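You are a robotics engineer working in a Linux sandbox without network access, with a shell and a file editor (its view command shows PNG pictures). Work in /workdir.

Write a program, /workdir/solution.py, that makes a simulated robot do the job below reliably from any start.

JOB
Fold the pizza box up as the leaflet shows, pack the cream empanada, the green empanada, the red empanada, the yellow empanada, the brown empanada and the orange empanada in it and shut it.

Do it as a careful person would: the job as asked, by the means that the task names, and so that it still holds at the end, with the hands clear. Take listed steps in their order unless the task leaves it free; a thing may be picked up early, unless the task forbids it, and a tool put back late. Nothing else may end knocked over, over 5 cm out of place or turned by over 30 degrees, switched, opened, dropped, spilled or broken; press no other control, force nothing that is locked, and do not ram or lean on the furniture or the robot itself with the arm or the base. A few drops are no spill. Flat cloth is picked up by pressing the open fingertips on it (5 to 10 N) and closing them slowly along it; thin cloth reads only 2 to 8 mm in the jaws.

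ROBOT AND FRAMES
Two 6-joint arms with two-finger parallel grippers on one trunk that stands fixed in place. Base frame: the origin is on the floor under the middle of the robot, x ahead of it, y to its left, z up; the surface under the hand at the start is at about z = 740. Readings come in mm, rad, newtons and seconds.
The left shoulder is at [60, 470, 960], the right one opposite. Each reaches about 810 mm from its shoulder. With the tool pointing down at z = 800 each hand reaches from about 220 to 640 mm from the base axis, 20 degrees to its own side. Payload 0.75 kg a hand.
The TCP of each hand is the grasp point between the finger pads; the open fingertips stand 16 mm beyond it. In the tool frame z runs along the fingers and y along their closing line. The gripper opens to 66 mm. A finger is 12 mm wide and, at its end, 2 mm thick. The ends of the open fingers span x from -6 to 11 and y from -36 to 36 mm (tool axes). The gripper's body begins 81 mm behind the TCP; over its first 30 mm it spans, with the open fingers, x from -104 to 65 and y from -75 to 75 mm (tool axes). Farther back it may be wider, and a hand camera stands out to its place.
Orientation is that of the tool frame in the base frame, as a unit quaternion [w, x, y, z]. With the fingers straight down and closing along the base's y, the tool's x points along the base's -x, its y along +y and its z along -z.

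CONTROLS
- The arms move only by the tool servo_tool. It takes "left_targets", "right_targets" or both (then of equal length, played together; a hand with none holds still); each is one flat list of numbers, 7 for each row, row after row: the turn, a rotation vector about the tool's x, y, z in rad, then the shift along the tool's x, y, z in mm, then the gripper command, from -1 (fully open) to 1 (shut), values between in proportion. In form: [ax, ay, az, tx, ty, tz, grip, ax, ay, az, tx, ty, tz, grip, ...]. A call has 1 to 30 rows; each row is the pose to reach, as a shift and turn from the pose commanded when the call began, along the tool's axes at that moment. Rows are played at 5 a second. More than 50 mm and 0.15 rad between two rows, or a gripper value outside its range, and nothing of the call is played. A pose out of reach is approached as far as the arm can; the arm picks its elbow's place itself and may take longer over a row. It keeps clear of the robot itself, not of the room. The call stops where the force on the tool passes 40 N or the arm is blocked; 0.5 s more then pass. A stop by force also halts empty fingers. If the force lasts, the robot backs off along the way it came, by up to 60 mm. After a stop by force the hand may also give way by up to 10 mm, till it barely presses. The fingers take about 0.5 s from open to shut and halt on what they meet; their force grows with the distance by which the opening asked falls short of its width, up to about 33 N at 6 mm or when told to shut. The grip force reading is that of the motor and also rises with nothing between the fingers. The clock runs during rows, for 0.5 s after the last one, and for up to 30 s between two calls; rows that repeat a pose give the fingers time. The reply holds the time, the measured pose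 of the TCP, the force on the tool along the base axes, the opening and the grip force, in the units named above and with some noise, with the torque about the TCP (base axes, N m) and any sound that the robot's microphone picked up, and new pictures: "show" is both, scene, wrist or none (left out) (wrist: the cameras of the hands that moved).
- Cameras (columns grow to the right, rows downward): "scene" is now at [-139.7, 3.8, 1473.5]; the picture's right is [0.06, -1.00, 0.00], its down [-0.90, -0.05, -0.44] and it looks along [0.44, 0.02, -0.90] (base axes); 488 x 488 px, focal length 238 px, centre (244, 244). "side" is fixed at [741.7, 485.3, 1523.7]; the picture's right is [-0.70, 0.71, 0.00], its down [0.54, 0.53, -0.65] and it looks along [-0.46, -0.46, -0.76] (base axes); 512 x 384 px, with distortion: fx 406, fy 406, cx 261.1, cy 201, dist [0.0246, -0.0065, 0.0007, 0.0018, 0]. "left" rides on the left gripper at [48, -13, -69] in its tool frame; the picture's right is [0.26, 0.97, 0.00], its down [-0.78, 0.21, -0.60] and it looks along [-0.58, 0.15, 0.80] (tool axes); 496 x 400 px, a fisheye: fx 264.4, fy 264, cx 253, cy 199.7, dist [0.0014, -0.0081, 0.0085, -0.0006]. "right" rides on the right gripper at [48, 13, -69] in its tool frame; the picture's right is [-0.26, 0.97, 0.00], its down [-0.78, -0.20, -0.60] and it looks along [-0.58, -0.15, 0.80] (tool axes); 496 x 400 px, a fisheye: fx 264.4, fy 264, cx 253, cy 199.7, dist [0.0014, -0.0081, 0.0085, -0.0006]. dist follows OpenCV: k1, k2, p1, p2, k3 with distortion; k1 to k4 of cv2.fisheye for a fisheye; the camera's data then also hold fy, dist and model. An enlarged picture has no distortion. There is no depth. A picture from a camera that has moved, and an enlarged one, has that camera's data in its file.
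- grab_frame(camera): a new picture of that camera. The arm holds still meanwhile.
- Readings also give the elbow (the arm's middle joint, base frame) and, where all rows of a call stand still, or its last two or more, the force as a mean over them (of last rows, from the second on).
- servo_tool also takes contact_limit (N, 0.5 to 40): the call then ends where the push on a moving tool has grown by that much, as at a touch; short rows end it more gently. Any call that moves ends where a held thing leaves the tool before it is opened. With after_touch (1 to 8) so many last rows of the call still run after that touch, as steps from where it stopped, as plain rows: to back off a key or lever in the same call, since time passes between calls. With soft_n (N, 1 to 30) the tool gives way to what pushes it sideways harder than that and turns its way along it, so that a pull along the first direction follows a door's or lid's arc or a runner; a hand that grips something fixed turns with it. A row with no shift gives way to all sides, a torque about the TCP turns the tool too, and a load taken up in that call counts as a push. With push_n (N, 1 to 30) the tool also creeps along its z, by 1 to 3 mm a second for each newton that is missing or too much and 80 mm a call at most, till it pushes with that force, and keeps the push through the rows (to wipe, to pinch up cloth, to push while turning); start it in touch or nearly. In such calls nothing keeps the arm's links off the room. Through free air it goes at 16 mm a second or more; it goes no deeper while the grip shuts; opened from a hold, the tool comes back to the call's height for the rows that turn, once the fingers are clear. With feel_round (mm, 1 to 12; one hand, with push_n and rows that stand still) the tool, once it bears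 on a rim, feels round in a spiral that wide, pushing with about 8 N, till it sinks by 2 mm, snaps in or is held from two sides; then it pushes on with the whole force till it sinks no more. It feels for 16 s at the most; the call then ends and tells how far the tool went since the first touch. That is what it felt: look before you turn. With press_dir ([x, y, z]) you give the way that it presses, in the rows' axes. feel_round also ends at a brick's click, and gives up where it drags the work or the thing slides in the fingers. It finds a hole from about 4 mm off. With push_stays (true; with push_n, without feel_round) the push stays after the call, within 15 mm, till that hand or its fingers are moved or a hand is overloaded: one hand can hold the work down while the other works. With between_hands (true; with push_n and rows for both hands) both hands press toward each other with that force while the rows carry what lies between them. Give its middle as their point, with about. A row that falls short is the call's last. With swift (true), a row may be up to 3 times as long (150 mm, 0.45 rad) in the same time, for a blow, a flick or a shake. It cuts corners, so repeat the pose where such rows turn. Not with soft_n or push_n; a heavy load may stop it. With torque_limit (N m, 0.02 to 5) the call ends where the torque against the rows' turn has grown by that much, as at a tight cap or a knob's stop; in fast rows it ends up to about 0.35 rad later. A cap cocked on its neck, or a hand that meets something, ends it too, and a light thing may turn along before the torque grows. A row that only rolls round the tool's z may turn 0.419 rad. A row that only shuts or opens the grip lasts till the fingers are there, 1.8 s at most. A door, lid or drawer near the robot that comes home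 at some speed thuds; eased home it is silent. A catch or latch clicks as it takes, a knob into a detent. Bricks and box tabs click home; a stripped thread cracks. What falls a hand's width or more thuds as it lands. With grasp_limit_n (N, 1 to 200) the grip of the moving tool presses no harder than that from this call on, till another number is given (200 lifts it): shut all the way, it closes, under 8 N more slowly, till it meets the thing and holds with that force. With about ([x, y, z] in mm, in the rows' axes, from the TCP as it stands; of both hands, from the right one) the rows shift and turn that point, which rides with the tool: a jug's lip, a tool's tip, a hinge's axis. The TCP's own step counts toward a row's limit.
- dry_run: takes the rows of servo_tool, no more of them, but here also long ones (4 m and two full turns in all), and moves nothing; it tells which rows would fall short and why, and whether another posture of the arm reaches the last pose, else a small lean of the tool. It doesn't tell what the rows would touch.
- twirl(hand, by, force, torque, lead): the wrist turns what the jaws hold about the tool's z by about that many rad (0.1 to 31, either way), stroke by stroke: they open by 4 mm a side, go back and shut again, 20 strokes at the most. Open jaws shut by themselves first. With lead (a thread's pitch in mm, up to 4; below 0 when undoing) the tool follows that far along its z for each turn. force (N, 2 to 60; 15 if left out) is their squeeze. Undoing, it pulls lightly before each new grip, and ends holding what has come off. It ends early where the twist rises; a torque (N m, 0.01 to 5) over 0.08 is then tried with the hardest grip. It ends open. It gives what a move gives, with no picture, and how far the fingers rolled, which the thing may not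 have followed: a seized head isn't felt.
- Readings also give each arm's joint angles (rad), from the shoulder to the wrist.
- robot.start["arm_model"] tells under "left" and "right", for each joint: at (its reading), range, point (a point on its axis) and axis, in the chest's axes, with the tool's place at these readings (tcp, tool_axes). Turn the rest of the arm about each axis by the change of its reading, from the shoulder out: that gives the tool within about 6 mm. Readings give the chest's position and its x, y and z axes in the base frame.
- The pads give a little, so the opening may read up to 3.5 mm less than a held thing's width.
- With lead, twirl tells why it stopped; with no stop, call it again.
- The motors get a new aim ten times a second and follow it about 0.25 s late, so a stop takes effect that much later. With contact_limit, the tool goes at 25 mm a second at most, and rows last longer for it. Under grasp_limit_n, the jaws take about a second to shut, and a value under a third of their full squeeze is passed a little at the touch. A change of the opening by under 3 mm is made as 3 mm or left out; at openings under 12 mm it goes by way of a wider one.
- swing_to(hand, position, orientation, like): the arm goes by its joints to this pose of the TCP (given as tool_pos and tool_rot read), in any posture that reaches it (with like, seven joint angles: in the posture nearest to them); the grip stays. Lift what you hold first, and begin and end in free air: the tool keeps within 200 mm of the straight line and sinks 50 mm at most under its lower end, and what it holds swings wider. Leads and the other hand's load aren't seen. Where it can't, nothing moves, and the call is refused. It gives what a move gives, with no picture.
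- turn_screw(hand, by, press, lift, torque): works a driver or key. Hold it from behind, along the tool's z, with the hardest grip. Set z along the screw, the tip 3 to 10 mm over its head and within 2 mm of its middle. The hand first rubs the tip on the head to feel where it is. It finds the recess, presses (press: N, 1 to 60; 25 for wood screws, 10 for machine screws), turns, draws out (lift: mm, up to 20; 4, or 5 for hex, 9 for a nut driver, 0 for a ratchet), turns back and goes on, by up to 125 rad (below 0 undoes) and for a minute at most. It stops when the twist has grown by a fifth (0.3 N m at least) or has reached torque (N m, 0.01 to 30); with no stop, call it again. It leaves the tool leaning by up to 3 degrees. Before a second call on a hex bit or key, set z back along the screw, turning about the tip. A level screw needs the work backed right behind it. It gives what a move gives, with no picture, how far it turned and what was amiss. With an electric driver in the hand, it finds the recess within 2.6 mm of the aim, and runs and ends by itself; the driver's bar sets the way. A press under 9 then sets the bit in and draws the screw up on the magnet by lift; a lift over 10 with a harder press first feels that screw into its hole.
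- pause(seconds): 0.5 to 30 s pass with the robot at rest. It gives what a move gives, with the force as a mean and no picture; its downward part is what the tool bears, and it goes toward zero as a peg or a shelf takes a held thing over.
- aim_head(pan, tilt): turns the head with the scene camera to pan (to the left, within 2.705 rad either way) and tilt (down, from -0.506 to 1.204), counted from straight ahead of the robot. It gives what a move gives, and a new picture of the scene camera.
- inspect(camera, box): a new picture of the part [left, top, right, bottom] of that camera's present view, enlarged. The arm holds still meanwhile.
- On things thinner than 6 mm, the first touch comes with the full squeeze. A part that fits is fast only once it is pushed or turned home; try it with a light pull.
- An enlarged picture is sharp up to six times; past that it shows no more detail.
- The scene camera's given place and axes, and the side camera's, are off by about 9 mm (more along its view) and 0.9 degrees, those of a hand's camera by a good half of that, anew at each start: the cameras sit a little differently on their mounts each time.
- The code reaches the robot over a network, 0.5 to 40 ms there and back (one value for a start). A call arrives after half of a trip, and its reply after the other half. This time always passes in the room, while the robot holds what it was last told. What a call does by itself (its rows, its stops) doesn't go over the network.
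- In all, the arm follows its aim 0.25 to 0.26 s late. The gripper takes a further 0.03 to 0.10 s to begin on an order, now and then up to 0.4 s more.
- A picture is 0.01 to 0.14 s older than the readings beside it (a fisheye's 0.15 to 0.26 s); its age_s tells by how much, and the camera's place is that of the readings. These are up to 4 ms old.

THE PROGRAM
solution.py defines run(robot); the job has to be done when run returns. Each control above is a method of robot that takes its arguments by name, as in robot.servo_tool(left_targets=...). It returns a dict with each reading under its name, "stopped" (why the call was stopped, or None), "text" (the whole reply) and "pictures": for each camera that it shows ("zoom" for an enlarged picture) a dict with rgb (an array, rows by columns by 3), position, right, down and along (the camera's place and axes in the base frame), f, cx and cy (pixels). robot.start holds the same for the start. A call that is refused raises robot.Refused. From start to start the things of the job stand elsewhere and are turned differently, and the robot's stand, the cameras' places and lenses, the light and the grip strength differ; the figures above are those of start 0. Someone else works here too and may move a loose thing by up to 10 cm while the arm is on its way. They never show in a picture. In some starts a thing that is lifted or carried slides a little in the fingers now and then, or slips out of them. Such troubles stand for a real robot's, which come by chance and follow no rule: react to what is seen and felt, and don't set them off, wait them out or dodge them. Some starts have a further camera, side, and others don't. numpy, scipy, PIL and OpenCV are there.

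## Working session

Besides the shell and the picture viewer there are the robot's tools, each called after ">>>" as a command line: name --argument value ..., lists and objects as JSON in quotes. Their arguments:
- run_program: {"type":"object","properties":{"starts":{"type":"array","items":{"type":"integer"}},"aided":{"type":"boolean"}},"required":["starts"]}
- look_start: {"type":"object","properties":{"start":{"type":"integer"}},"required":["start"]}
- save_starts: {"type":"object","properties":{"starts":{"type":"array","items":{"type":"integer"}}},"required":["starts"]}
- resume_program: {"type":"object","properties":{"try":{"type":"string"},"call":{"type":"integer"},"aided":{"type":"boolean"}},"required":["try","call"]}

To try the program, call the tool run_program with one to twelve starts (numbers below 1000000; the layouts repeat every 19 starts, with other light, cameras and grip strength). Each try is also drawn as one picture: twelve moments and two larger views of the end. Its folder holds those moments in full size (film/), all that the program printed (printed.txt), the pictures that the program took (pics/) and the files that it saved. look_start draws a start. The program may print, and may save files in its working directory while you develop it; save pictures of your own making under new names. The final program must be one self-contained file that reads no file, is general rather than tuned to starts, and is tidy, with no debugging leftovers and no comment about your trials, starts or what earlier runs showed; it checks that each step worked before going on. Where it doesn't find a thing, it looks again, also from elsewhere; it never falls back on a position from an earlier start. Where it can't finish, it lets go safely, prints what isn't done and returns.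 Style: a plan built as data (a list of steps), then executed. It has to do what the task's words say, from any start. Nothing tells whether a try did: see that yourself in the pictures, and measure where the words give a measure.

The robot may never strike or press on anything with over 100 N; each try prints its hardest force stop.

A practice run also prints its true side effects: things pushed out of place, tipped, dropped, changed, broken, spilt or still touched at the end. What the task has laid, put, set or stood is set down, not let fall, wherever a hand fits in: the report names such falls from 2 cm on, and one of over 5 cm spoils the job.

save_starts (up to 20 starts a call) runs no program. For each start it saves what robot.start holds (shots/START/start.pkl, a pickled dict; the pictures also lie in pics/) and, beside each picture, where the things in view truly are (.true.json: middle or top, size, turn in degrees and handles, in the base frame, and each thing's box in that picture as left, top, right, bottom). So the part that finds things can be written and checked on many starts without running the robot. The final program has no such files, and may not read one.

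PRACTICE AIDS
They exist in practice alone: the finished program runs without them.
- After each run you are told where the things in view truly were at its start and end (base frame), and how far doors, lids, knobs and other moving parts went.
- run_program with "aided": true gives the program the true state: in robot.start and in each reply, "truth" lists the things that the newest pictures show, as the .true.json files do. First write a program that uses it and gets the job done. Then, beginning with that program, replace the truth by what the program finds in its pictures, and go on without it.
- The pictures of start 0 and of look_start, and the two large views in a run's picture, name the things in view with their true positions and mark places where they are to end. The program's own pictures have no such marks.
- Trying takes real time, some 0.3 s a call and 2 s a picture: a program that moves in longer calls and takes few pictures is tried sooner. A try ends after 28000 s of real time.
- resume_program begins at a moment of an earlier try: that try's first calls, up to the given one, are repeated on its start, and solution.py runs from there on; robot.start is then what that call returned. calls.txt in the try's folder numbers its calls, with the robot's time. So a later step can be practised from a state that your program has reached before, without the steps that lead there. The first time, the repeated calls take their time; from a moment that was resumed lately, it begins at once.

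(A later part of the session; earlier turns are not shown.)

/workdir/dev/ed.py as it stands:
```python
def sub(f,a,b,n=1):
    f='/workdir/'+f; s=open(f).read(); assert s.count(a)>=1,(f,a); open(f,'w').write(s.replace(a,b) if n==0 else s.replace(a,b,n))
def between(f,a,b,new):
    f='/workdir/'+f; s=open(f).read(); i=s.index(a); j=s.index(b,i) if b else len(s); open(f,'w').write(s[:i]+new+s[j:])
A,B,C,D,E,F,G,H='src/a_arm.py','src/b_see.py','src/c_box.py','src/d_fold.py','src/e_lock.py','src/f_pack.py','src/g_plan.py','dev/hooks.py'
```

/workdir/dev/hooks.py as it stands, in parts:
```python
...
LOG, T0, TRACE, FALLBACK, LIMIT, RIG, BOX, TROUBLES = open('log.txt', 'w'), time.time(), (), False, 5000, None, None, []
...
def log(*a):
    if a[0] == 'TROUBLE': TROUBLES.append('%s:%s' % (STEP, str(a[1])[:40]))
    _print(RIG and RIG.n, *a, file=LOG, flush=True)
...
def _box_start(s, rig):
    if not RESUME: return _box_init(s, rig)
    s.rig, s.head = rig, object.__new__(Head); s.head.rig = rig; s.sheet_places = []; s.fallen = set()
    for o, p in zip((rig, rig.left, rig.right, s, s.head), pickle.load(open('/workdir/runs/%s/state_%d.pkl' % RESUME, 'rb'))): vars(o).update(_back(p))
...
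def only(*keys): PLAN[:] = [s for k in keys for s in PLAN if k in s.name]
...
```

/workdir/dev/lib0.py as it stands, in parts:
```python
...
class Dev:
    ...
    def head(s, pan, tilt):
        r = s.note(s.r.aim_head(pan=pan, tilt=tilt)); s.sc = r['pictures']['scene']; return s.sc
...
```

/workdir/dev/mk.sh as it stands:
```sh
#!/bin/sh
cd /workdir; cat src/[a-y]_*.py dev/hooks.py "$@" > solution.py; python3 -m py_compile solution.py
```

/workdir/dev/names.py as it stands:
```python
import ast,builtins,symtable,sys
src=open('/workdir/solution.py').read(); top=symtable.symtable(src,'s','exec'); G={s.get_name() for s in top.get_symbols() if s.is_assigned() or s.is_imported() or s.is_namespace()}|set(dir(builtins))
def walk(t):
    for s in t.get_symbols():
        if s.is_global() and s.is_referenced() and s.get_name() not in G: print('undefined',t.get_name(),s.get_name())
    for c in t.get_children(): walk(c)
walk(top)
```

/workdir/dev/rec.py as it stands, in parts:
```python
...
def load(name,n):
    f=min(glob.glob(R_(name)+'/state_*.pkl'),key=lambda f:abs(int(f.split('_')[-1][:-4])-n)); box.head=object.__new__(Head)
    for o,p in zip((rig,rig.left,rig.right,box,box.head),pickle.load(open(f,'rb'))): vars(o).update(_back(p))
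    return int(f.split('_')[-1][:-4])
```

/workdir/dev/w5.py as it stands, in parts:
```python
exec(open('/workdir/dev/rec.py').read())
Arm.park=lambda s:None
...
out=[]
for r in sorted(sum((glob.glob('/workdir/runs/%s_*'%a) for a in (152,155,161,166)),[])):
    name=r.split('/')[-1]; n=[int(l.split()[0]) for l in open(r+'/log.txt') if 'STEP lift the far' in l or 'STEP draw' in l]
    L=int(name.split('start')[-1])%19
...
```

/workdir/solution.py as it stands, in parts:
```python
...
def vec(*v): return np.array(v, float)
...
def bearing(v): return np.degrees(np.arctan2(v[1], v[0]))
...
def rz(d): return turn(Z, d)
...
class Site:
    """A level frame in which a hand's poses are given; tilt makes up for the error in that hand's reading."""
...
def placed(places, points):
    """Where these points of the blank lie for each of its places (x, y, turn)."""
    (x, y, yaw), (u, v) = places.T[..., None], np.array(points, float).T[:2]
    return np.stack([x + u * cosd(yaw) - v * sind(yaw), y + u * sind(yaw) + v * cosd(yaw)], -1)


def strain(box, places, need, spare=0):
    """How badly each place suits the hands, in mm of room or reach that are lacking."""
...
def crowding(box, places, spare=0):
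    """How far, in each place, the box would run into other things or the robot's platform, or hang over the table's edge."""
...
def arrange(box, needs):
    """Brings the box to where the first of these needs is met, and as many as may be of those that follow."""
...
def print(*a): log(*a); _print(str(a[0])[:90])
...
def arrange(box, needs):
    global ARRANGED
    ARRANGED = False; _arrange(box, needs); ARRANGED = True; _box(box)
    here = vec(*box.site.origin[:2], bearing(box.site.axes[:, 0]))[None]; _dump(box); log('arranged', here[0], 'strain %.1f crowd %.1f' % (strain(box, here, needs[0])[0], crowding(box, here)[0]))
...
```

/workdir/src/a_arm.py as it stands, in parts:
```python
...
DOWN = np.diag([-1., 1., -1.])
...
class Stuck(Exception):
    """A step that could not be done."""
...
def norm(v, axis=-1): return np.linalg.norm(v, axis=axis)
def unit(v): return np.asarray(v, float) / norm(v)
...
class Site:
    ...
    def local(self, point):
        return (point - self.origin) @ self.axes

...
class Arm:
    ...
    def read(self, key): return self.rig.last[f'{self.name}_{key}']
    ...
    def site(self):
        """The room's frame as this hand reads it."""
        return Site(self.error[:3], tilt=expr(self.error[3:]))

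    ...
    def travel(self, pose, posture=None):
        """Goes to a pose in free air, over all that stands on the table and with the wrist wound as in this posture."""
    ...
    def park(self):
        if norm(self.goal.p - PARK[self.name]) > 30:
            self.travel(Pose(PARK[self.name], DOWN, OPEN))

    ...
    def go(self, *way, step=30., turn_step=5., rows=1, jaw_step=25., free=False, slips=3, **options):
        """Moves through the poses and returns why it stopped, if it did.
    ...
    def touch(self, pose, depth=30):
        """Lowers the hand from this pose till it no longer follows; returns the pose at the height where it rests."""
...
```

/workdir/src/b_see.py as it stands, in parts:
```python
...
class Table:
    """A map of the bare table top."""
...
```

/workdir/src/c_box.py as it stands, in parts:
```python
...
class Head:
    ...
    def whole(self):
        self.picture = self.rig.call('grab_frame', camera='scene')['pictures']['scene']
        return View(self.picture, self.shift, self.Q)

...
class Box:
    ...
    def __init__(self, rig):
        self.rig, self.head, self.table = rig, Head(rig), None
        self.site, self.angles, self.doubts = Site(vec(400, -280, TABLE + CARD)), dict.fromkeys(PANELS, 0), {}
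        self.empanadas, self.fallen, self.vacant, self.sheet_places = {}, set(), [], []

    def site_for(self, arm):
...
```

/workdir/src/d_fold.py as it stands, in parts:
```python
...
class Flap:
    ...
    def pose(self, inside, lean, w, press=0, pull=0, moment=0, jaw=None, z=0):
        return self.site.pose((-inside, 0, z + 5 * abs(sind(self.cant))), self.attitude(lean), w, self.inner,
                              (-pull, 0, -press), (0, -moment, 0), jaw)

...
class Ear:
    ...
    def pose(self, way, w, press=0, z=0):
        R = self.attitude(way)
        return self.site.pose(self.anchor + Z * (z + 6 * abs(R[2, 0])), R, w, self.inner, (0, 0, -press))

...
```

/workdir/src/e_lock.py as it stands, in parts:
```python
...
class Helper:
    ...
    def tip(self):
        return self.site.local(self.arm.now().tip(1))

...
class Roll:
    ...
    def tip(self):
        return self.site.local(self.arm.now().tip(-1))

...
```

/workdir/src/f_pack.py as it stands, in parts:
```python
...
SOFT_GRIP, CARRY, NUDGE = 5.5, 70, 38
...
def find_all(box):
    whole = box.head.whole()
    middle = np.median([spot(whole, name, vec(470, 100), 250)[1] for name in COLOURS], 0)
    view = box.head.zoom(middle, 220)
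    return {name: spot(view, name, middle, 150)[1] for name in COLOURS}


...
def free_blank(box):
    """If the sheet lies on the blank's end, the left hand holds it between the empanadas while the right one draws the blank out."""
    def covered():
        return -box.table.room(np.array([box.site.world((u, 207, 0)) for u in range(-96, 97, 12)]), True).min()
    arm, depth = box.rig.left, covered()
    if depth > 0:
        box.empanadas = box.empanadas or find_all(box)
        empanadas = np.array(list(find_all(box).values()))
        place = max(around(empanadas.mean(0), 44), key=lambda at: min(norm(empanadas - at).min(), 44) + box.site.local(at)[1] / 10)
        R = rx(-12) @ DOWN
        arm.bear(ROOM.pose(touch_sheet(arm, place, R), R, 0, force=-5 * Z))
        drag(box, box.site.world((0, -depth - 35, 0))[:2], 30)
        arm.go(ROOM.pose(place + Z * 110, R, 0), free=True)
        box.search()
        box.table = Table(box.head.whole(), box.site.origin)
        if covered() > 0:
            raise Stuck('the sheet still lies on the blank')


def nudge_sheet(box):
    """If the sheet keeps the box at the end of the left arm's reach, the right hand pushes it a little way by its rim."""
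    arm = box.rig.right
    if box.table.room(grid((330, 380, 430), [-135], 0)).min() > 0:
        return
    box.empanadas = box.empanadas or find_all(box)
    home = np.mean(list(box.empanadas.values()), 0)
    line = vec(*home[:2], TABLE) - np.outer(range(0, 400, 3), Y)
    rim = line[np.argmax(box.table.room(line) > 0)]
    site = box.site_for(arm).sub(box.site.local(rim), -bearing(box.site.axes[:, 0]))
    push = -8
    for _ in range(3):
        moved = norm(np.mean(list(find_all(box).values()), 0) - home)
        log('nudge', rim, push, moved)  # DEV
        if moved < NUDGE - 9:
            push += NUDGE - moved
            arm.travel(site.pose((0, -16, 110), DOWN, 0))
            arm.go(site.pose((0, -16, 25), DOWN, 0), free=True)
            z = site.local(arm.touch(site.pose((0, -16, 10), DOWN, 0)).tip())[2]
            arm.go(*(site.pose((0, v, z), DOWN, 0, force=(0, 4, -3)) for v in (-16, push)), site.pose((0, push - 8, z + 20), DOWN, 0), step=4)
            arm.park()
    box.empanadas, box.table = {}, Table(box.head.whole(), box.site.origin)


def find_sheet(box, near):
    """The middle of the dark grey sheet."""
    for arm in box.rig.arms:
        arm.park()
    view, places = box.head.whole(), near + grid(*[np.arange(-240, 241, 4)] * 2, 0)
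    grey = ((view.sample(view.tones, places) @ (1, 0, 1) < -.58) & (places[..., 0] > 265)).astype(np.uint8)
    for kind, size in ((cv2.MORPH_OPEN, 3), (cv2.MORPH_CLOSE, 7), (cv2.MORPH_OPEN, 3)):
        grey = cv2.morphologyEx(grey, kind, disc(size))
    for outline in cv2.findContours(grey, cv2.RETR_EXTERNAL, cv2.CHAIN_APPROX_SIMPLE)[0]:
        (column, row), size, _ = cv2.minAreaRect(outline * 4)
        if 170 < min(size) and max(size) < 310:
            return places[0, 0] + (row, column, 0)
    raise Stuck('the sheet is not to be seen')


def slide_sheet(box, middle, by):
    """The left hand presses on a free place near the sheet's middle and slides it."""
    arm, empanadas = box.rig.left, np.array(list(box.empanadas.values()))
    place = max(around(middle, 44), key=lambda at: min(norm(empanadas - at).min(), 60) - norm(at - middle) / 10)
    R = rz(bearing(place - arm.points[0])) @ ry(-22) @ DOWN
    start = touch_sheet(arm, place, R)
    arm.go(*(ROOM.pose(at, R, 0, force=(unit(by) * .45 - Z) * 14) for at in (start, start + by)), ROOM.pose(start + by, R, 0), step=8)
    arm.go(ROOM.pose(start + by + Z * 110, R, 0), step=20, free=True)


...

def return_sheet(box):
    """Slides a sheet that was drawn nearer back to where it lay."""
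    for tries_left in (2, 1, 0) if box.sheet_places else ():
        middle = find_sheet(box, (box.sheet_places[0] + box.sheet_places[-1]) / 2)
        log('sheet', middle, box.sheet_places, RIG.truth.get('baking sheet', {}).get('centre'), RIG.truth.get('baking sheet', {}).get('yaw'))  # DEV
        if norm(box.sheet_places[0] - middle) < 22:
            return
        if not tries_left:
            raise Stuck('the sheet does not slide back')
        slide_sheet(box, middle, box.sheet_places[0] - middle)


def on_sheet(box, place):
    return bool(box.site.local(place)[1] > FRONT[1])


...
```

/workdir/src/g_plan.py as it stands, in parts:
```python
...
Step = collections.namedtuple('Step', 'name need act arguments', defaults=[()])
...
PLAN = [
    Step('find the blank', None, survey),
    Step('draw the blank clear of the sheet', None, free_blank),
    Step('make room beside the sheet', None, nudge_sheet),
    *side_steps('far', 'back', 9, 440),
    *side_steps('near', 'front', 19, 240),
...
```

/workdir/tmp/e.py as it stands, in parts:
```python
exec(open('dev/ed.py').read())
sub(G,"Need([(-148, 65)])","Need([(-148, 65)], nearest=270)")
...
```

```bash
cd /workdir; python3 - <<'PY'
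exec(open('dev/ed.py').read())
sub(F,'''        box.empanadas = box.empanadas or find_all(box)
        empanadas = np.array(list(find_all(box).values()))
''','''        empanadas = np.array(list(find_all(box).values()))
        box.first_places = box.first_places or list(empanadas)
''')
sub(F,'''    box.empanadas = box.empanadas or find_all(box)
    home = np.mean(list(box.empanadas.values()), 0)
''','''    box.first_places = box.first_places or list(find_all(box).values())
    home = np.mean(box.first_places, 0)
''')
between(F,"    push = -8\n","def find_sheet",'''    push = -8
    for pushes_left in (3, 2, 1, 0):
        moved = np.mean(list(find_all(box).values()), 0) - home
        log('nudge', rim, push, moved)  # DEV
        if norm(moved) > NUDGE - 9 or not pushes_left:
            break
        push += NUDGE - norm(moved)
        arm.travel(site.pose((0, -16, 110), DOWN, 0))
        arm.go(site.pose((0, -16, 25), DOWN, 0), free=True)
        z = site.local(arm.touch(site.pose((0, -16, 10), DOWN, 0)).tip())[2]
        arm.go(*(site.pose((0, v, z), DOWN, 0, force=(0, 4, -3)) for v in (-16, push)), site.pose((0, push - 8, z + 20), DOWN, 0), step=4)
        arm.park()
    box.table = Table(box.head.whole(), box.site.origin)
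    box.sheet_places = [find_sheet(box, home) - moved]


''')
sub(F,'''    arm, empanadas = box.rig.left, np.array(list(box.empanadas.values()))
''','''    arm, empanadas = box.rig.left, np.array(list(box.empanadas.values()))
''')
between(F,"def return_sheet","def on_sheet",'''def return_sheet(box):
    """Slides a sheet that was moved for the work back to about where it lay."""
    for tries_left in (2, 1, 0) if box.sheet_places else ():
        middle = find_sheet(box, (box.sheet_places[0] + box.sheet_places[-1]) / 2)
        back = box.sheet_places[0] - middle
        log('sheet', middle, box.sheet_places, RIG.truth.get('baking sheet', {}).get('centre'), RIG.truth.get('baking sheet', {}).get('yaw'))  # DEV
        if norm(back) < 30:
            return
        if not tries_left:
            raise Stuck('the sheet does not slide back')
        slide_sheet(box, middle, back - 8 * unit(back))


''')
sub(C,"        self.empanadas, self.fallen, self.vacant, self.sheet_places = {}, set(), [], []\n","        self.empanadas, self.fallen, self.first_places, self.vacant, self.sheet_places = {}, set(), [], [], []\n")
sub(H,"s.sheet_places = []; s.fallen","s.sheet_places = []; s.first_places = []; s.fallen")
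PY
sed -n 28,115p src/f_pack.py
cat > dev/x5.py <<'EOF'
LIMIT=3000
def setup(robot):
    only('find the blank', 'draw the blank', 'make room')
    def note(box): box.empanadas = find_all(box)
    PLAN.append(Step('note the empanadas', None, note))
    PLAN.append(Step('slide the sheet back', None, return_sheet))
EOF
sh dev/mk.sh dev/x5.py; python3 dev/names.py; python3 dev/m.py 166_start198 2 700 scene:-1: zoom:-1:
```

```text
    return arm.touch(ROOM.pose(place + Z * 6, R, 0), 35).tip()


def free_blank(box):
    """If the sheet lies on the blank's end, the left hand holds it between the empanadas while the right one draws the blank out."""
    def covered():
        return -box.table.room(np.array([box.site.world((u, 207, 0)) for u in range(-96, 97, 12)]), True).min()
    arm, depth = box.rig.left, covered()
    if depth > 0:
        empanadas = np.array(list(find_all(box).values()))
        box.first_places = box.first_places or list(empanadas)
        place = max(around(empanadas.mean(0), 44), key=lambda at: min(norm(empanadas - at).min(), 44) + box.site.local(at)[1] / 10)
        R = rx(-12) @ DOWN
        arm.bear(ROOM.pose(touch_sheet(arm, place, R), R, 0, force=-5 * Z))
        drag(box, box.site.world((0, -depth - 35, 0))[:2], 30)
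        arm.go(ROOM.pose(place + Z * 110, R, 0), free=True)
        box.search()
        box.table = Table(box.head.whole(), box.site.origin)
        if covered() > 0:
            raise Stuck('the sheet still lies on the blank')


def nudge_sheet(box):
    """If the sheet keeps the box at the end of the left arm's reach, the right hand pushes it a little way by its rim."""
    arm = box.rig.right
    if box.table.room(grid((330, 380, 430), [-135], 0)).min() > 0:
        return
    box.first_places = box.first_places or list(find_all(box).values())
    home = np.mean(box.first_places, 0)
    line = vec(*home[:2], TABLE) - np.outer(range(0, 400, 3), Y)
    rim = line[np.argmax(box.table.room(line) > 0)]
    site = box.site_for(arm).sub(box.site.local(rim), -bearing(box.site.axes[:, 0]))
    push = -8
    for pushes_left in (3, 2, 1, 0):
        moved = np.mean(list(find_all(box).values()), 0) - home
        log('nudge', rim, push, moved)  # DEV
        if norm(moved) > NUDGE - 9 or not pushes_left:
            break
        push += NUDGE - norm(moved)
        arm.travel(site.pose((0, -16, 110), DOWN, 0))
        arm.go(site.pose((0, -16, 25), DOWN, 0), free=True)
        z = site.local(arm.touch(site.pose((0, -16, 10), DOWN, 0)).tip())[2]
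        arm.go(*(site.pose((0, v, z), DOWN, 0, force=(0, 4, -3)) for v in (-16, push)), site.pose((0, push - 8, z + 20), DOWN, 0), step=4)
        arm.park()
    box.table = Table(box.head.whole(), box.site.origin)
    box.sheet_places = [find_sheet(box, home) - moved]


def find_sheet(box, near):
    """The middle of the dark grey sheet."""
    for arm in box.rig.arms:
        arm.park()
    view, places = box.head.whole(), near + grid(*[np.arange(-240, 241, 4)] * 2, 0)
    grey = ((view.sample(view.tones, places) @ (1, 0, 1) < -.58) & (places[..., 0] > 265)).astype(np.uint8)
    for kind, size in ((cv2.MORPH_OPEN, 3), (cv2.MORPH_CLOSE, 7), (cv2.MORPH_OPEN, 3)):
        grey = cv2.morphologyEx(grey, kind, disc(size))
    for outline in cv2.findContours(grey, cv2.RETR_EXTERNAL, cv2.CHAIN_APPROX_SIMPLE)[0]:
        (column, row), size, _ = cv2.minAreaRect(outline * 4)
        if 170 < min(size) and max(size) < 310:
            return places[0, 0] + (row, column, 0)
    raise Stuck('the sheet is not to be seen')


def slide_sheet(box, middle, by):
    """The left hand presses on a free place near the sheet's middle and slides it."""
    arm, empanadas = box.rig.left, np.array(list(box.empanadas.values()))
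    place = max(around(middle, 44), key=lambda at: min(norm(empanadas - at).min(), 60) - norm(at - middle) / 10)
    R = rz(bearing(place - arm.points[0])) @ ry(-22) @ DOWN
    start = touch_sheet(arm, place, R)
    arm.go(*(ROOM.pose(at, R, 0, force=(unit(by) * .45 - Z) * 14) for at in (start, start + by)), ROOM.pose(start + by, R, 0), step=8)
    arm.go(ROOM.pose(start + by + Z * 110, R, 0), step=20, free=True)


def fetch_sheet(box, place):
    """Draws the sheet toward the left shoulder till this place on it is in easy reach."""
    middle = find_sheet(box, np.mean([place, *box.vacant], 0))
    toward = (box.rig.left.points[0] - place) * (1, 1, 0)
    by = unit(toward) * np.clip(norm(toward) - 600, 30, 100)
    box.sheet_places += [middle, middle + by]
    slide_sheet(box, middle, by)
    box.empanadas, box.vacant = {name: at + by * on_sheet(box, at) for name, at in box.empanadas.items()}, [at + by for at in box.vacant]


def return_sheet(box):
    """Slides a sheet that was moved for the work back to about where it lay."""
    for tries_left in (2, 1, 0) if box.sheet_places else ():
        middle = find_sheet(box, (box.sheet_places[0] + box.sheet_places[-1]) / 2)
        back = box.sheet_places[0] - middle
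/workdir/runs/166_start198 2
```

View /workdir/runs/166_start198/film.png

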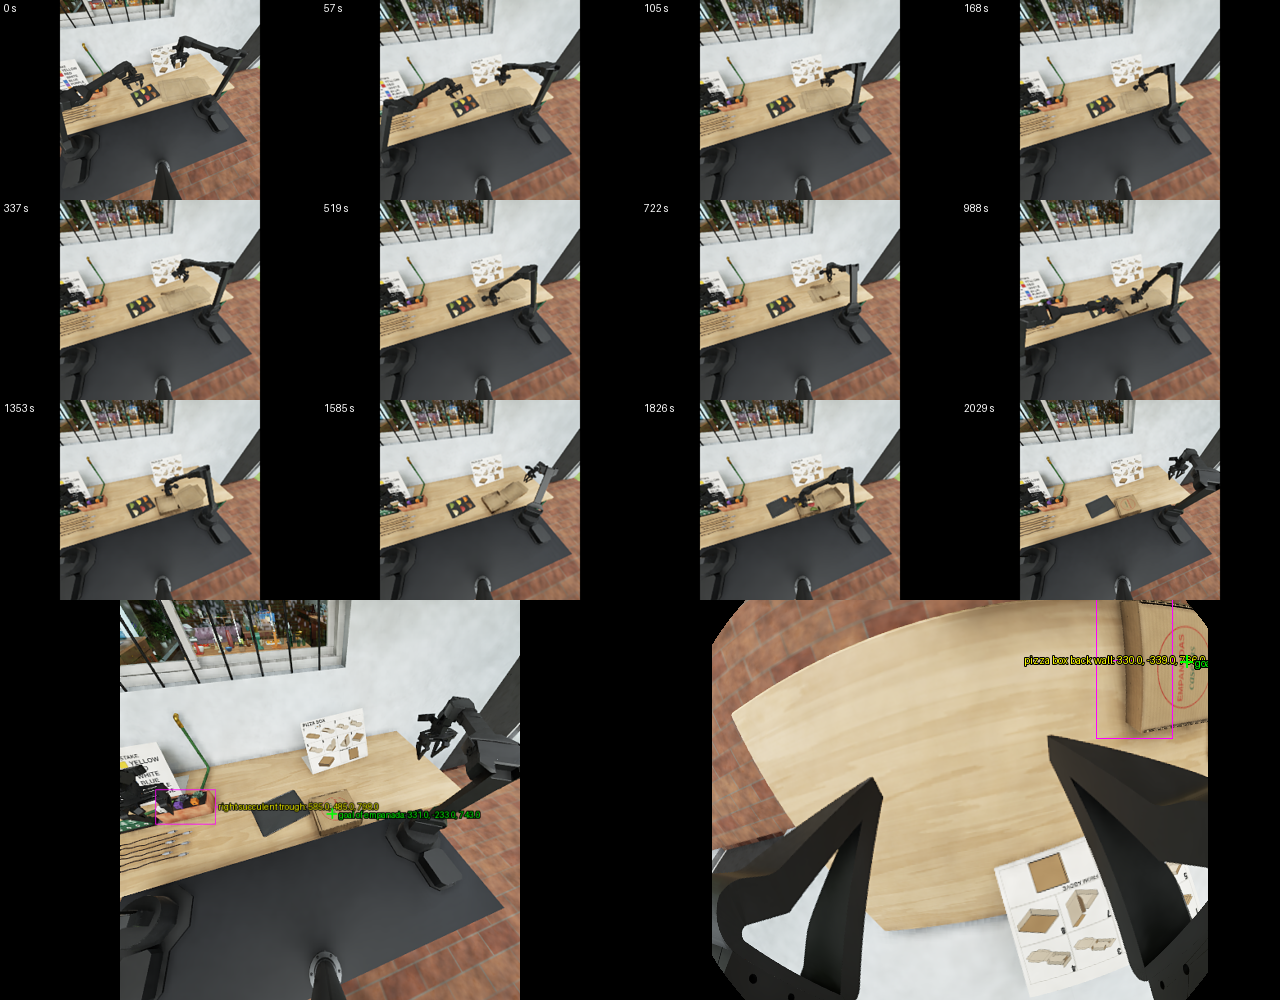

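```bash
cd /workdir; cat > dev/w6.py <<'EOF'
exec(open('/workdir/dev/rec.py').read())
def drag(box,to): box.site=Site(vec(*to,743),box.site.axes); OUT.append('d')
def swivel(box,wall,yaw): box.site=Site(box.site.origin,rz(yaw)); OUT.append('s')
done=set(); i=[s.name for s in PLAN].index('lift the near front ear')
for r in sorted(sum((glob.glob('/workdir/runs/%s_*'%a) for a in (152,155,161,166)),[]))[::-1]:
    name=r.split('/')[-1]; L=int(name.split('start')[-1])%19
    n=[int(l.split()[0]) for l in open(r+'/log.txt') if 'STEP lift the near' in l]
    if L in done or not n: continue
    done.add(L); line='L%d'%L
    for needs in ([s.need for s in (PLAN[i+1],*PLAN[i+1:i+4])],[s.need for s in PLAN[i:i+4]]):
        load(name,n[0]); OUT=[]; arrange(box,needs); here=vec(*box.site.origin[:2],bearing(box.site.axes[:,0]))[None]
        line+=' | %s (%d,%d,%d) r%d %d/%d'%(''.join(OUT),*here[0],norm(placed(here,[(-128,163)])[0,0]-(60,-470)),strain(box,here,PLAN[i+1].need)[0],crowding(box,here)[0])
    print(line)
EOF
time python3 dev/w6.py; cat dev/off2.py | head -5; tail -7 solution.py
```

```text
L17 | d (444,-268,7) r419 0/0 | d (444,-268,7) r419 0/0
L13 | d (388,-300,-15) r438 0/0 | d (388,-300,-15) r438 0/0
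L11 | sd (404,-180,-4) r514 0/0 | sd (404,-180,-4) r514 0/0
L10 | sd (412,-332,4) r361 0/0 | sd (412,-332,4) r361 0/0
L9 | sd (404,-300,0) r396 0/0 | sd (404,-300,0) r396 0/0
L8 | d (420,-348,2) r360 0/0 | d (420,-348,2) r360 0/0
L7 | d (460,-252,14) r417 0/0 | d (460,-252,14) r417 0/0
L5 |  (479,-320,-41) r560 0/0 | d (468,-332,-41) r543 0/0
L4 | d (396,-204,-6) r497 0/0 | d (396,-204,-6) r497 0/0
L3 | d (428,-204,2) r482 0/0 | d (428,-204,2) r482 0/0
L1 |  (468,-257,-37) r584 0/0 | ds (452,-268,0) r450 0/0
L0 | d (388,-124,-13) r585 0/0 | d (388,-180,-13) r535 0/0
L18 | d (404,-308,-1) r396 0/0 | d (404,-308,-1) r396 0/0
L16 | sd (436,-380,0) r354 0/0 | sd (436,-380,0) r354 0/0
L14 |  (399,-347,-12) r396 0/0 |  (399,-347,-12) r396 0/0
L12 | d (452,-260,-4) r471 0/0 | d (452,-260,-4) r471 0/0
L15 |  (414,-184,-5) r519 0/0 |  (414,-184,-5) r519 0/0
L2 | d (452,-372,8) r340 0/0 | d (452,-372,8) r340 0/0
L6 | sd (404,-340,0) r364 0/0 | sd (404,-340,0) r364 0/0
import glob,pickle,types
exec(''.join(open(f).read() for f in sorted(glob.glob('/workdir/src/[a-y]_*.py'))))
np.set_printoptions(precision=1, suppress=True, linewidth=220)
def log(*a): print(*a)
robot=types.SimpleNamespace(start=pickle.load(open('/workdir/shots/0/start.pkl','rb')))
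    _print(len(TROUBLES), 'troubles')
LIMIT=3000
def setup(robot):
    only('find the blank', 'draw the blank', 'make room')
    def note(box): box.empanadas = find_all(box)
    PLAN.append(Step('note the empanadas', None, note))
    PLAN.append(Step('slide the sheet back', None, return_sheet))
real	0m51.362s
user	0m37.042s
sys	0m10.849s
```

>>> run_program --starts '[217,236]' --aided true

```text
start 217: the program ran to its end; ended at 116 s after 99 calls; force stops 0; side effects: none; picture: runs/167_start217/film.png
truly, at the start (base frame, mm): pizza box middle [410.0, -341.0, 742.0], turned 173.0 degrees; empanada middle [356.0, 41.0, 756.0], turned -160.0 degrees; pizza box inside top [410.0, -343.0, 743.0], turned 173.0 degrees; empanada middle [451.0, 69.0, 755.0], turned -170.0 degrees; empanada middle [378.0, -34.0, 756.0], turned -167.0 degrees; empanada middle [473.0, -6.0, 756.0], turned -157.0 degrees; empanada middle [400.0, -109.0, 757.0], turned -159.0 degrees; empanada middle [494.0, -81.0, 757.0], turned -168.0 degrees; baking sheet middle [425.0, -19.0, 746.0], turned -164.0 degrees; pizza box back wall middle [395.0, -471.0, 742.0], turned to 0.0 degrees (shut 90.0, open 0.0); pizza box left side middle [535.0, -356.0, 742.0], turned to -0.0 degrees (shut 90.0, open 0.0); pizza box right side middle [285.0, -326.0, 742.0], turned to 0.0 degrees (shut 90.0, open 0.0); pizza box front wall middle [426.0, -211.0, 742.0], turned to 0.0 degrees (shut 90.0, open 0.0); pizza box left back ear middle [520.0, -485.0, 742.0], turned to 0.0 degrees (shut 90.0, open 0.0); pizza box right back ear middle [270.0, -456.0, 741.0], turned to 0.0 degrees (shut 90.0, open 0.0); pizza box wall top middle [429.0, -184.0, 742.0], turned to -0.0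 degrees (shut 90.0, open 0.0)
truly, at the end (base frame, mm): pizza box middle [400.0, -387.0, 742.0], turned 173.0 degrees; empanada middle [353.0, 51.0, 754.0], turned -158.0 degrees; pizza box inside top [400.0, -388.0, 743.0], turned 173.0 degrees; empanada middle [448.0, 82.0, 754.0], turned -169.0 degrees; empanada middle [377.0, -24.0, 754.0], turned -165.0 degrees; empanada middle [471.0, 6.0, 754.0], turned -156.0 degrees; empanada middle [402.0, -98.0, 754.0], turned -157.0 degrees; empanada middle [495.0, -68.0, 754.0], turned -166.0 degrees; pizza box right lid wing middle [253.0, -630.0, 742.0], turned to 0.0 degrees (shut 90.0, open 0.0); pizza box lid middle [368.0, -641.0, 741.0], turned to 0.0 degrees (shut 90.0, open 0.0); pizza box right back ear middle [259.0, -500.0, 742.0], turned to 0.1 degrees (shut 90.0, open 0.0); pizza box back wall middle [384.0, -516.0, 742.0], turned to -0.0 degrees (shut 90.0, open 0.0); pizza box lid flap middle [353.0, -761.0, 742.0], turned to 0.0 degrees (shut 90.0, open 0.0); pizza box left lid wing middle [483.0, -658.0, 742.0], turned to 0.0 degrees (shut 90.0, open 0.0); right succulent trough middle [585.0, 485.0, 798.0], turned -90.0 degrees; pizza box left back ear middle [508.0, -531.0, 742.0], turned to 0.1 degrees (shut 90.0, open 0.0)
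truly, parts that move: pizza box back wall turns from 90 (shut) to 0 (open) degrees: 0 at the start, 0 to 0 on the way, -0 at the end; pizza box left side turns from 90 (shut) to 0 (open) degrees: -0 at the start, -0 to 0.2 on the way, 0.2 at the end; pizza box right side turns from 90 (shut) to 0 (open) degrees: 0 at the start, 0 to 0.1 on the way, 0.1 at the end; pizza box front wall turns from 90 (shut) to 0 (open) degrees: 0 at the start, 0 to 0 on the way, 0 at the end; pizza box left back ear turns from 90 (shut) to 0 (open) degrees: 0 at the start, 0 to 0.1 on the way, 0.1 at the end; pizza box right back ear turns from 90 (shut) to 0 (open) degrees: 0 at the start, 0 to 0.1 on the way, 0.1 at the end; pizza box wall top turns from 90 (shut) to 0 (open) degrees: -0 at the start, -0 to -0 on the way, -0 at the end; pizza box left front ear turns from 90 (shut) to 0 (open) degrees: -0 at the start, -0 to -0 on the way, 0 at the end
0 troubles

start 236: the program ran to its end; ended at 118 s after 99 calls; force stops 0; side effects: none; picture: runs/167_start236/film.png
truly, at the start (base frame, mm): pizza box middle [410.0, -341.0, 742.0], turned 173.0 degrees; empanada middle [356.0, 41.0, 756.0], turned -160.0 degrees; pizza box inside top [410.0, -343.0, 743.0], turned 173.0 degrees; empanada middle [451.0, 69.0, 755.0], turned -170.0 degrees; empanada middle [378.0, -34.0, 756.0], turned -167.0 degrees; empanada middle [473.0, -6.0, 756.0], turned -157.0 degrees; empanada middle [400.0, -109.0, 757.0], turned -159.0 degrees; empanada middle [494.0, -81.0, 757.0], turned -168.0 degrees; baking sheet middle [425.0, -19.0, 746.0], turned -164.0 degrees; pizza box right side middle [285.0, -326.0, 742.0], turned to 0.0 degrees (shut 90.0, open 0.0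); pizza box back wall middle [395.0, -471.0, 742.0], turned to 0.0 degrees (shut 90.0, open 0.0); pizza box right back ear middle [270.0, -456.0, 741.0], turned to 0.0 degrees (shut 90.0, open 0.0); pizza box front wall middle [426.0, -211.0, 742.0], turned to 0.0 degrees (shut 90.0, open 0.0); pizza box left side middle [535.0, -356.0, 742.0], turned to -0.0 degrees (shut 90.0, open 0.0); pizza box right front ear middle [301.0, -195.0, 742.0], turned to -0.0 degrees (shut 90.0, open 0.0); pizza box inner wall middle [432.0, -157.0, 742.0], turned to -0.0 degrees (shut 90.0, open 0.0)
truly, at the end (base frame, mm): pizza box middle [393.0, -383.0, 742.0], turned 174.0 degrees; empanada middle [354.0, 54.0, 754.0], turned -158.0 degrees; pizza box inside top [393.0, -385.0, 743.0], turned 174.0 degrees; empanada middle [449.0, 85.0, 754.0], turned -169.0 degrees; empanada middle [378.0, -20.0, 754.0], turned -165.0 degrees; empanada middle [472.0, -20.0, 754.0], turned -154.0 degrees; empanada middle [403.0, -94.0, 754.0], turned -157.0 degrees; empanada middle [495.0, -64.0, 754.0], turned -166.0 degrees; pizza box right lid wing middle [252.0, -630.0, 742.0], turned to 0.0 degrees (shut 90.0, open 0.0); pizza box lid middle [368.0, -638.0, 741.0], turned to 0.0 degrees (shut 90.0, open 0.0); pizza box right back ear middle [255.0, -501.0, 742.0], turned to 0.1 degrees (shut 90.0, open 0.0); pizza box back wall middle [380.0, -514.0, 741.0], turned to -0.0 degrees (shut 90.0, open 0.0); pizza box lid flap middle [356.0, -759.0, 742.0], turned to 0.0 degrees (shut 90.0, open 0.0); pizza box left lid wing middle [483.0, -653.0, 742.0], turned to 0.0 degrees (shut 90.0, open 0.0); right succulent trough middle [585.0, 485.0, 798.0], turned -90.0 degrees; pizza box left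 back ear middle [505.0, -525.0, 742.0], turned to 0.1 degrees (shut 90.0, open 0.0)
truly, parts that move: pizza box right side turns from 90 (shut) to 0 (open) degrees: 0 at the start, 0 to 0.1 on the way, 0.1 at the end; pizza box back wall turns from 90 (shut) to 0 (open) degrees: 0 at the start, 0 to 0 on the way, -0 at the end; pizza box right back ear turns from 90 (shut) to 0 (open) degrees: 0 at the start, 0 to 0.1 on the way, 0.1 at the end; pizza box front wall turns from 90 (shut) to 0 (open) degrees: 0 at the start, 0 to 0.1 on the way, 0 at the end; pizza box left side turns from 90 (shut) to 0 (open) degrees: -0 at the start, -0 to 0.1 on the way, 0.1 at the end; pizza box right front ear turns from 90 (shut) to 0 (open) degrees: -0 at the start, -0 to 0.1 on the way, 0.1 at the end; pizza box inner wall turns from 90 (shut) to 0 (open) degrees: -0 at the start, -0 to -0 on the way, 0 at the end; pizza box wall top turns from 90 (shut) to 0 (open) degrees: -0 at the start, -0 to -0 on the way, -0 at the end
0 troubles
```

```bash
cd /workdir; grep -h "nudge\|sheet \[\|TROUBLE\|!" runs/167_*/log.txt | cut -c1-200; for r in 199 200 203; do sed -n '/STEP raise the front wall/,/STEP roll/p' runs/166_start$r/log.txt | grep -v "track\|look right" | cut -c1-170; done
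```

```text
54 nudge [ 420. -159.  740.] -8 [ 0.3 -0.3  0. ]
66 nudge [ 420. -159.  740.] 29.52859547920898 [ 1.7 27.3  0. ]
79 nudge [ 420. -159.  740.] 40.14449628115449 [ 2.3 37.   0. ]
84 sheet [417.6  19.1 750. ] [array([415. , -17.7, 750. ])] [429.0, 21.0, 744.0] -164.0
98 sheet [411.8  -6.3 750. ] [array([415. , -17.7, 750. ])] [423.0, -5.0, 744.0] -163.0
54 nudge [ 426.7 -158.3  740. ] -8 [ 1.3 -3.3  0. ]
66 nudge [ 426.7 -158.3  740. ] 26.409890128577004 [ 2.3 20.7  0. ]
79 nudge [ 426.7 -158.3  740. ] 43.611920142168344 [ 3.7 37.   0. ]
84 sheet [424.9  21.9 750. ] [array([420.8, -15.2, 750. ])] [429.0, 25.0, 744.0] -163.0
98 sheet [419.5  -5.  750. ] [array([420.8, -15.2, 750. ])] [424.0, -1.0, 744.0] -163.0
518 STEP raise the front wall  sim 812 real 1337 [395 -244 1 t0] fs=79 ns=82 top=3 inner=76 ffe=70 nfe=76 fbe=70 nbe=68
518 arranged [ 395.3 -247.7    0.8] strain 2.0 crowd 0.0
536    look left 0.59  [-1.7  1.9 -1.1] [-0.4 -2.   1.9]
551    measure front 4/1 inner 74/76 ffe 69/70 nfe 74/76
551 TROUBLE the front wall does not stay up
551 STEP raise the front wall 1 sim 856 real 1420 [393 -250 1 t0] fs=79 ns=82 top=3 inner=76 ffe=70 nfe=76 fbe=70 nbe=68
556 arranged [ 393.6 -253.4    0.7] strain 2.3 crowd 0.0
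575    look left 0.58  [-2.1  0.6 -2.2] [-0.8 -2.4  1.6]
589    measure front 29/33 inner 85/76 ffe 68/70 nfe 75/76
589 STEP roll the front wall over  sim 910 real 1510 [393 -259 0 t0] fs=76 ns=79 front=33 top=2 inner=76 ffe=70 nfe=76 fbe=70 nbe=68
621 STEP raise the front wall  sim 925 real 1540 [326 -309 4 t0] fs=84 ns=82 inner=77 ffe=69 nfe=76 fbe=70 nbe=74
621 arranged [ 320.4 -309.2    3.6] strain 2.2 crowd 0.0
640    look left 0.55  [ 1.3 -0.3 -7. ] [ 1.  -2.6 -3.7]
655    measure front 12/16 inner 83/78 ffe 67/69 nfe 74/76
655 TROUBLE the front wall does not stay up
655 STEP raise the front wall 1 sim 972 real 1624 [330 -311 3 t0] fs=78 ns=82 front=16 inner=78 ffe=69 nfe=76 fbe=70 nbe=74
660 arranged [ 325.1 -312.     3.4] strain 2.6 crowd 0.0
678    look left 0.57  [-0.3 -0.  -6.8] [ 0.5 -3.  -3.6]
693    measure front 31/36 inner 88/77 ffe 66/69 nfe 74/76
693 STEP roll the front wall over  sim 1025 real 1709 [333 -311 3 t0] fs=75 ns=79 front=36 inner=77 ffe=69 nfe=76 fbe=70 nbe=74
585 STEP raise the front wall  sim 896 real 1461 [320 -311 2 t0] fs=82 ns=86 inner=78 ffe=69 nfe=74 fbe=71 nbe=76
585 arranged [ 316.  -311.7    3.2] strain 2.3 crowd 0.0
605    look left 0.57  [ -4.3  -2.1 -10.6] [ 1.9 -4.9 -3.6]
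619    measure front 3/0 inner 74/79 ffe 68/70 nfe 72/74
619 TROUBLE the front wall does not stay up
619 STEP raise the front wall 1 sim 942 real 1545 [324 -316 2 t0] fs=82 ns=86 inner=79 ffe=70 nfe=74 fbe=71 nbe=76
624 arranged [ 318.9 -316.6    3. ] strain 2.8 crowd 0.0
643    look left 0.56  [ -4.   -1.5 -11.1] [ 2.1 -4.8 -3.6]
657    measure front 12/7 inner 66/74 ffe 68/70 nfe 72/74
657 TROUBLE the front wall does not stay up
657 STEP raise the front wall 2 sim 995 real 1638 [323 -320 1 t0] fs=82 ns=85 front=7 inner=74 ffe=70 nfe=74 fbe=71 nbe=76
674 arranged [ 324.1 -269.2    3.1] strain 0.0 crowd 0.0
692    look left 0.57  [-0.4 -3.8 -9.5] [ 1.2 -5.3 -3.8]
706    measure front 32/35 inner 81/74 ffe 67/70 nfe 71/74
706 STEP roll the front wall over  sim 1063 real 1745 [325 -271 2 t0] fs=77 ns=80 front=35 inner=74 ffe=70 nfe=74 fbe=71 nbe=76
```

```bash
cd /workdir; sh dev/final.sh; cp solution.py old/final16.py; rm -rf old/src16; cp -r src old/src16
```

```text
449:        self.log = np.log(self.rgb.astype(np.float32) + 16)
619:    CORNER, CELL, NEAR_STRIP, RIGHT_STRIP = vec(0, -1200), 5, 290, -620
629:                     for part in (bare, bare | (places[..., 0] < self.NEAR_STRIP) | (places[..., 1] < self.RIGHT_STRIP))]
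2038 solution.py
unused in path {'angle'}
unused attrs set() longest line 155
```

>>> run_program --starts '[247,248,249,253,255,259,260,261,262,263,264,265]'

```text
start 247: the program ran to its end; ended at 1617 s after 1057 calls; force stops 0; side effects: none; picture: runs/168_start247/film.png
truly, at the start (base frame, mm): pizza box middle [362.0, -110.0, 741.0], turned 172.0 degrees; empanada middle [316.0, 323.0, 754.0], turned -170.0 degrees; pizza box inside top [362.0, -112.0, 743.0], turned 172.0 degrees; empanada middle [414.0, 334.0, 754.0], turned -180.0 degrees; empanada middle [324.0, 246.0, 754.0], turned -177.0 degrees; empanada middle [422.0, 256.0, 754.0], turned -167.0 degrees; empanada middle [332.0, 168.0, 754.0], turned -169.0 degrees; empanada middle [430.0, 178.0, 754.0], turned -178.0 degrees; pizza box front wall middle [380.0, 19.0, 741.0], turned to -0.0 degrees (shut 90.0, open 0.0); pizza box wall top middle [384.0, 47.0, 741.0], turned to 0.0 degrees (shut 90.0, open 0.0); pizza box right front ear middle [256.0, 39.0, 741.0], turned to -0.0 degrees (shut 90.0, open 0.0); pizza box inner wall middle [388.0, 73.0, 741.0], turned to 0.0 degrees (shut 90.0, open 0.0); pizza box right side middle [238.0, -92.0, 741.0], turned to 0.0 degrees (shut 90.0, open 0.0); pizza box left front ear middle [505.0, 3.0, 741.0], turned to -0.0 degrees (shut 90.0, open 0.0); pizza box left side middle [486.0, -128.0, 741.0], turned to 0.0 degrees (shut 90.0, open 0.0); baking sheet middle [373.0, 252.0, 744.0], turned -174.0 degrees
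truly, at the end (base frame, mm): pizza box middle [365.0, -46.0, 741.0], turned -178.0 degrees; empanada middle [420.0, -92.0, 753.0], turned -90.0 degrees; pizza box inside top [365.0, -47.0, 743.0], turned -178.0 degrees; empanada middle [317.0, -93.0, 753.0], turned 94.0 degrees; empanada middle [367.0, -93.0, 753.0], turned -89.0 degrees; empanada middle [416.0, 5.0, 753.0], turned -89.0 degrees; empanada middle [362.0, 6.0, 753.0], turned -86.0 degrees; empanada middle [314.0, -3.0, 753.0], turned -91.0 degrees; baking sheet middle [375.0, 257.0, 744.0], turned -177.0 degrees; right succulent trough middle [485.0, 685.0, 798.0], turned -90.0 degrees; pizza box wall top middle [361.0, 58.0, 790.0], turned to 84.8 degrees (shut 90.0, open 0.0); pizza box front wall middle [361.0, 61.0, 766.0], turned to 89.4 degrees (shut 90.0, open 0.0); pizza box inner wall middle [361.0, 54.0, 767.0], turned to 94.5 degrees (shut 90.0, open 0.0); pizza box right front ear middle [289.0, 55.0, 765.0], turned to 89.6 degrees (shut 90.0, open 0.0); pizza box lid flap middle [361.0, 49.0, 763.0], turned to 85.1 degrees (shut 90.0, open 0.0); pizza box left front ear middle [433.0, 60.0, 766.0], turned to 89.6 degrees (shut 90.0, open 0.0)
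truly, parts that move: pizza box front wall turns from 90 (shut) to 0 (open) degrees: -0 at the start, -7.9 to 90.6 on the way, 89.4 at the end; pizza box wall top turns from 90 (shut) to 0 (open) degrees: 0 at the start, -0.1 to 86.5 on the way, 84.8 at the end; pizza box right front ear turns from 90 (shut) to 0 (open) degrees: -0 at the start, -33.4 to 145.2 on the way, 89.6 at the end; pizza box inner wall turns from 90 (shut) to 0 (open) degrees: 0 at the start, 0 to 127.9 on the way, 94.5 at the end; pizza box right side turns from 90 (shut) to 0 (open) degrees: 0 at the start, -0.1 to 149.7 on the way, 91.6 at the end; pizza box left front ear turns from 90 (shut) to 0 (open) degrees: -0 at the start, -27.9 to 138.5 on the way, 89.6 at the end; pizza box left side turns from 90 (shut) to 0 (open) degrees: 0 at the start, -0.1 to 146.7 on the way, 89.6 at the end; pizza box lid flap turns from 90 (shut) to 0 (open) degrees: 0 at the start, 0 to 104.2 on the way, 85.1 at the end

start 248: the program ran to its end; ended at 1785 s after 1126 calls; force stops 2, the hardest at 40 N; side effects: none; picture: runs/168_start248/film.png
truly, at the start (base frame, mm): pizza box middle [413.0, -269.0, 741.0], turned 144.0 degrees; empanada middle [526.0, 206.0, 754.0], turned 76.0 degrees; pizza box inside top [412.0, -270.0, 743.0], turned 144.0 degrees; empanada middle [495.0, 112.0, 754.0], turned 66.0 degrees; empanada middle [453.0, 231.0, 754.0], turned 69.0 degrees; empanada middle [421.0, 137.0, 754.0], turned 79.0 degrees; empanada middle [378.0, 255.0, 754.0], turned 77.0 degrees; empanada middle [347.0, 161.0, 754.0], turned 68.0 degrees; pizza box right front ear middle [390.0, -88.0, 741.0], turned to 0.0 degrees (shut 90.0, open 0.0); pizza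 box right side middle [311.0, -194.0, 741.0], turned to 0.0 degrees (shut 90.0, open 0.0); pizza box front wall middle [490.0, -163.0, 741.0], turned to -0.0 degrees (shut 90.0, open 0.0); pizza box wall top middle [506.0, -141.0, 741.0], turned to -0.0 degrees (shut 90.0, open 0.0); pizza box inner wall middle [522.0, -119.0, 741.0], turned to 0.0 degrees (shut 90.0, open 0.0); pizza box right back ear middle [234.0, -299.0, 741.0], turned to 0.0 degrees (shut 90.0, open 0.0); pizza box back wall middle [335.0, -374.0, 741.0], turned to -0.0 degrees (shut 90.0, open 0.0); pizza box left front ear middle [592.0, -236.0, 741.0], turned to -0.0 degrees (shut 90.0, open 0.0)
truly, at the end (base frame, mm): pizza box middle [352.0, -59.0, 741.0], turned -179.0 degrees; empanada middle [407.0, -108.0, 753.0], turned -89.0 degrees; pizza box inside top [352.0, -61.0, 743.0], turned -179.0 degrees; empanada middle [302.0, -108.0, 753.0], turned 92.0 degrees; empanada middle [355.0, -108.0, 753.0], turned -90.0 degrees; empanada middle [401.0, -16.0, 753.0], turned 93.0 degrees; empanada middle [349.0, -15.0, 753.0], turned 94.0 degrees; empanada middle [300.0, -19.0, 753.0], turned 90.0 degrees; baking sheet middle [438.0, 183.0, 744.0], turned 72.0 degrees; pizza box wall top middle [349.0, 45.0, 790.0], turned to 82.7 degrees (shut 90.0, open 0.0); right succulent trough middle [585.0, 635.0, 798.0], turned -90.0 degrees; pizza box front wall middle [349.0, 48.0, 766.0], turned to 89.4 degrees (shut 90.0, open 0.0); pizza box inner wall middle [350.0, 41.0, 767.0], turned to 96.3 degrees (shut 90.0, open 0.0); pizza box right front ear middle [277.0, 43.0, 766.0], turned to 89.6 degrees (shut 90.0, open 0.0); pizza box left front ear middle [422.0, 46.0, 766.0], turned to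 89.6 degrees (shut 90.0, open 0.0); pizza box lid flap middle [350.0, 36.0, 763.0], turned to 85.4 degrees (shut 90.0, open 0.0)
truly, parts that move: pizza box right front ear turns from 90 (shut) to 0 (open) degrees: 0 at the start, -33.1 to 147.1 on the way, 89.6 at the end; pizza box right side turns from 90 (shut) to 0 (open) degrees: 0 at the start, -0.1 to 149.4 on the way, 89.6 at the end; pizza box front wall turns from 90 (shut) to 0 (open) degrees: -0 at the start, -9.1 to 90.6 on the way, 89.4 at the end; pizza box wall top turns from 90 (shut) to 0 (open) degrees: -0 at the start, -0.1 to 83.3 on the way, 82.7 at the end; pizza box inner wall turns from 90 (shut) to 0 (open) degrees: 0 at the start, 0 to 124.8 on the way, 96.3 at the end; pizza box right back ear turns from 90 (shut) to 0 (open) degrees: 0 at the start, -33.4 to 172 on the way, 89.4 at the end; pizza box back wall turns from 90 (shut) to 0 (open) degrees: -0 at the start, -7.5 to 90.6 on the way, 87.5 at the end; pizza box left front ear turns from 90 (shut) to 0 (open) degrees: -0 at the start, -47.7 to 129.2 on the way, 89.6 at the end

start 249: the program ran to its end; ended at 1933 s after 1247 calls; force stops 1, the hardest at 51 N; side effects: none; picture: runs/168_start249/film.png
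truly, at the start (base frame, mm): pizza box middle [468.0, -434.0, 741.0], turned -177.0 degrees; empanada middle [375.0, 42.0, 754.0], turned -64.0 degrees; pizza box inside top [469.0, -436.0, 743.0], turned -177.0 degrees; empanada middle [338.0, 133.0, 754.0], turned -74.0 degrees; empanada middle [447.0, 70.0, 754.0], turned -71.0 degrees; empanada middle [411.0, 162.0, 754.0], turned -61.0 degrees; empanada middle [520.0, 100.0, 754.0], turned -63.0 degrees; empanada middle [483.0, 191.0, 754.0], turned -72.0 degrees; pizza box right front ear middle [335.0, -310.0, 741.0], turned to -0.0 degrees (shut 90.0, open 0.0); pizza box inner wall middle [457.0, -250.0, 741.0], turned to 0.0 degrees (shut 90.0, open 0.0); pizza box wall top middle [459.0, -276.0, 741.0], turned to 0.0 degrees (shut 90.0, open 0.0); pizza box front wall middle [461.0, -304.0, 741.0], turned to -0.0 degrees (shut 90.0, open 0.0); pizza box right side middle [343.0, -442.0, 741.0], turned to 0.0 degrees (shut 90.0, open 0.0); baking sheet middle [428.0, 116.0, 744.0], turned -68.0 degrees; pizza box left front ear middle [586.0, -295.0, 741.0], turned to -0.0 degrees (shut 90.0, open 0.0); pizza box left side middle [594.0, -427.0, 741.0], turned to 0.0 degrees (shut 90.0, open 0.0)
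truly, at the end (base frame, mm): pizza box middle [330.0, -141.0, 741.0], turned -175.0 degrees; empanada middle [388.0, -189.0, 753.0], turned -82.0 degrees; pizza box inside top [331.0, -143.0, 743.0], turned -175.0 degrees; empanada middle [290.0, -188.0, 753.0], turned -85.0 degrees; empanada middle [339.0, -191.0, 753.0], turned -67.0 degrees; empanada middle [381.0, -95.0, 753.0], turned -88.0 degrees; empanada middle [330.0, -101.0, 753.0], turned -83.0 degrees; empanada middle [278.0, -107.0, 753.0], turned -89.0 degrees; right succulent trough middle [535.0, 485.0, 798.0], turned -90.0 degrees; baking sheet middle [428.0, 115.0, 744.0], turned -68.0 degrees
truly, parts that move: pizza box right front ear turns from 90 (shut) to 0 (open) degrees: -0 at the start, -29.2 to 145.5 on the way, 89.6 at the end; pizza box inner wall turns from 90 (shut) to 0 (open) degrees: 0 at the start, 0 to 134.5 on the way, 96.9 at the end; pizza box wall top turns from 90 (shut) to 0 (open) degrees: 0 at the start, -0.3 to 82.7 on the way, 82.2 at the end; pizza box front wall turns from 90 (shut) to 0 (open) degrees: -0 at the start, -4.6 to 90.6 on the way, 89.5 at the end; pizza box right side turns from 90 (shut) to 0 (open) degrees: 0 at the start, -0.1 to 148.7 on the way, 89.9 at the end; pizza box left front ear turns from 90 (shut) to 0 (open) degrees: -0 at the start, -69.8 to 140.8 on the way, 89.6 at the end; pizza box left side turns from 90 (shut) to 0 (open) degrees: 0 at the start, -0.1 to 158.2 on the way, 89.5 at the end; pizza box right back ear turns from 90 (shut) to 0 (open) degrees: 0 at the start, -29 to 172 on the way, 89.4 at the end

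start 253: the program ran to its end; ended at 1828 s after 1197 calls; force stops 0; side effects: none; picture: runs/168_start253/film.png
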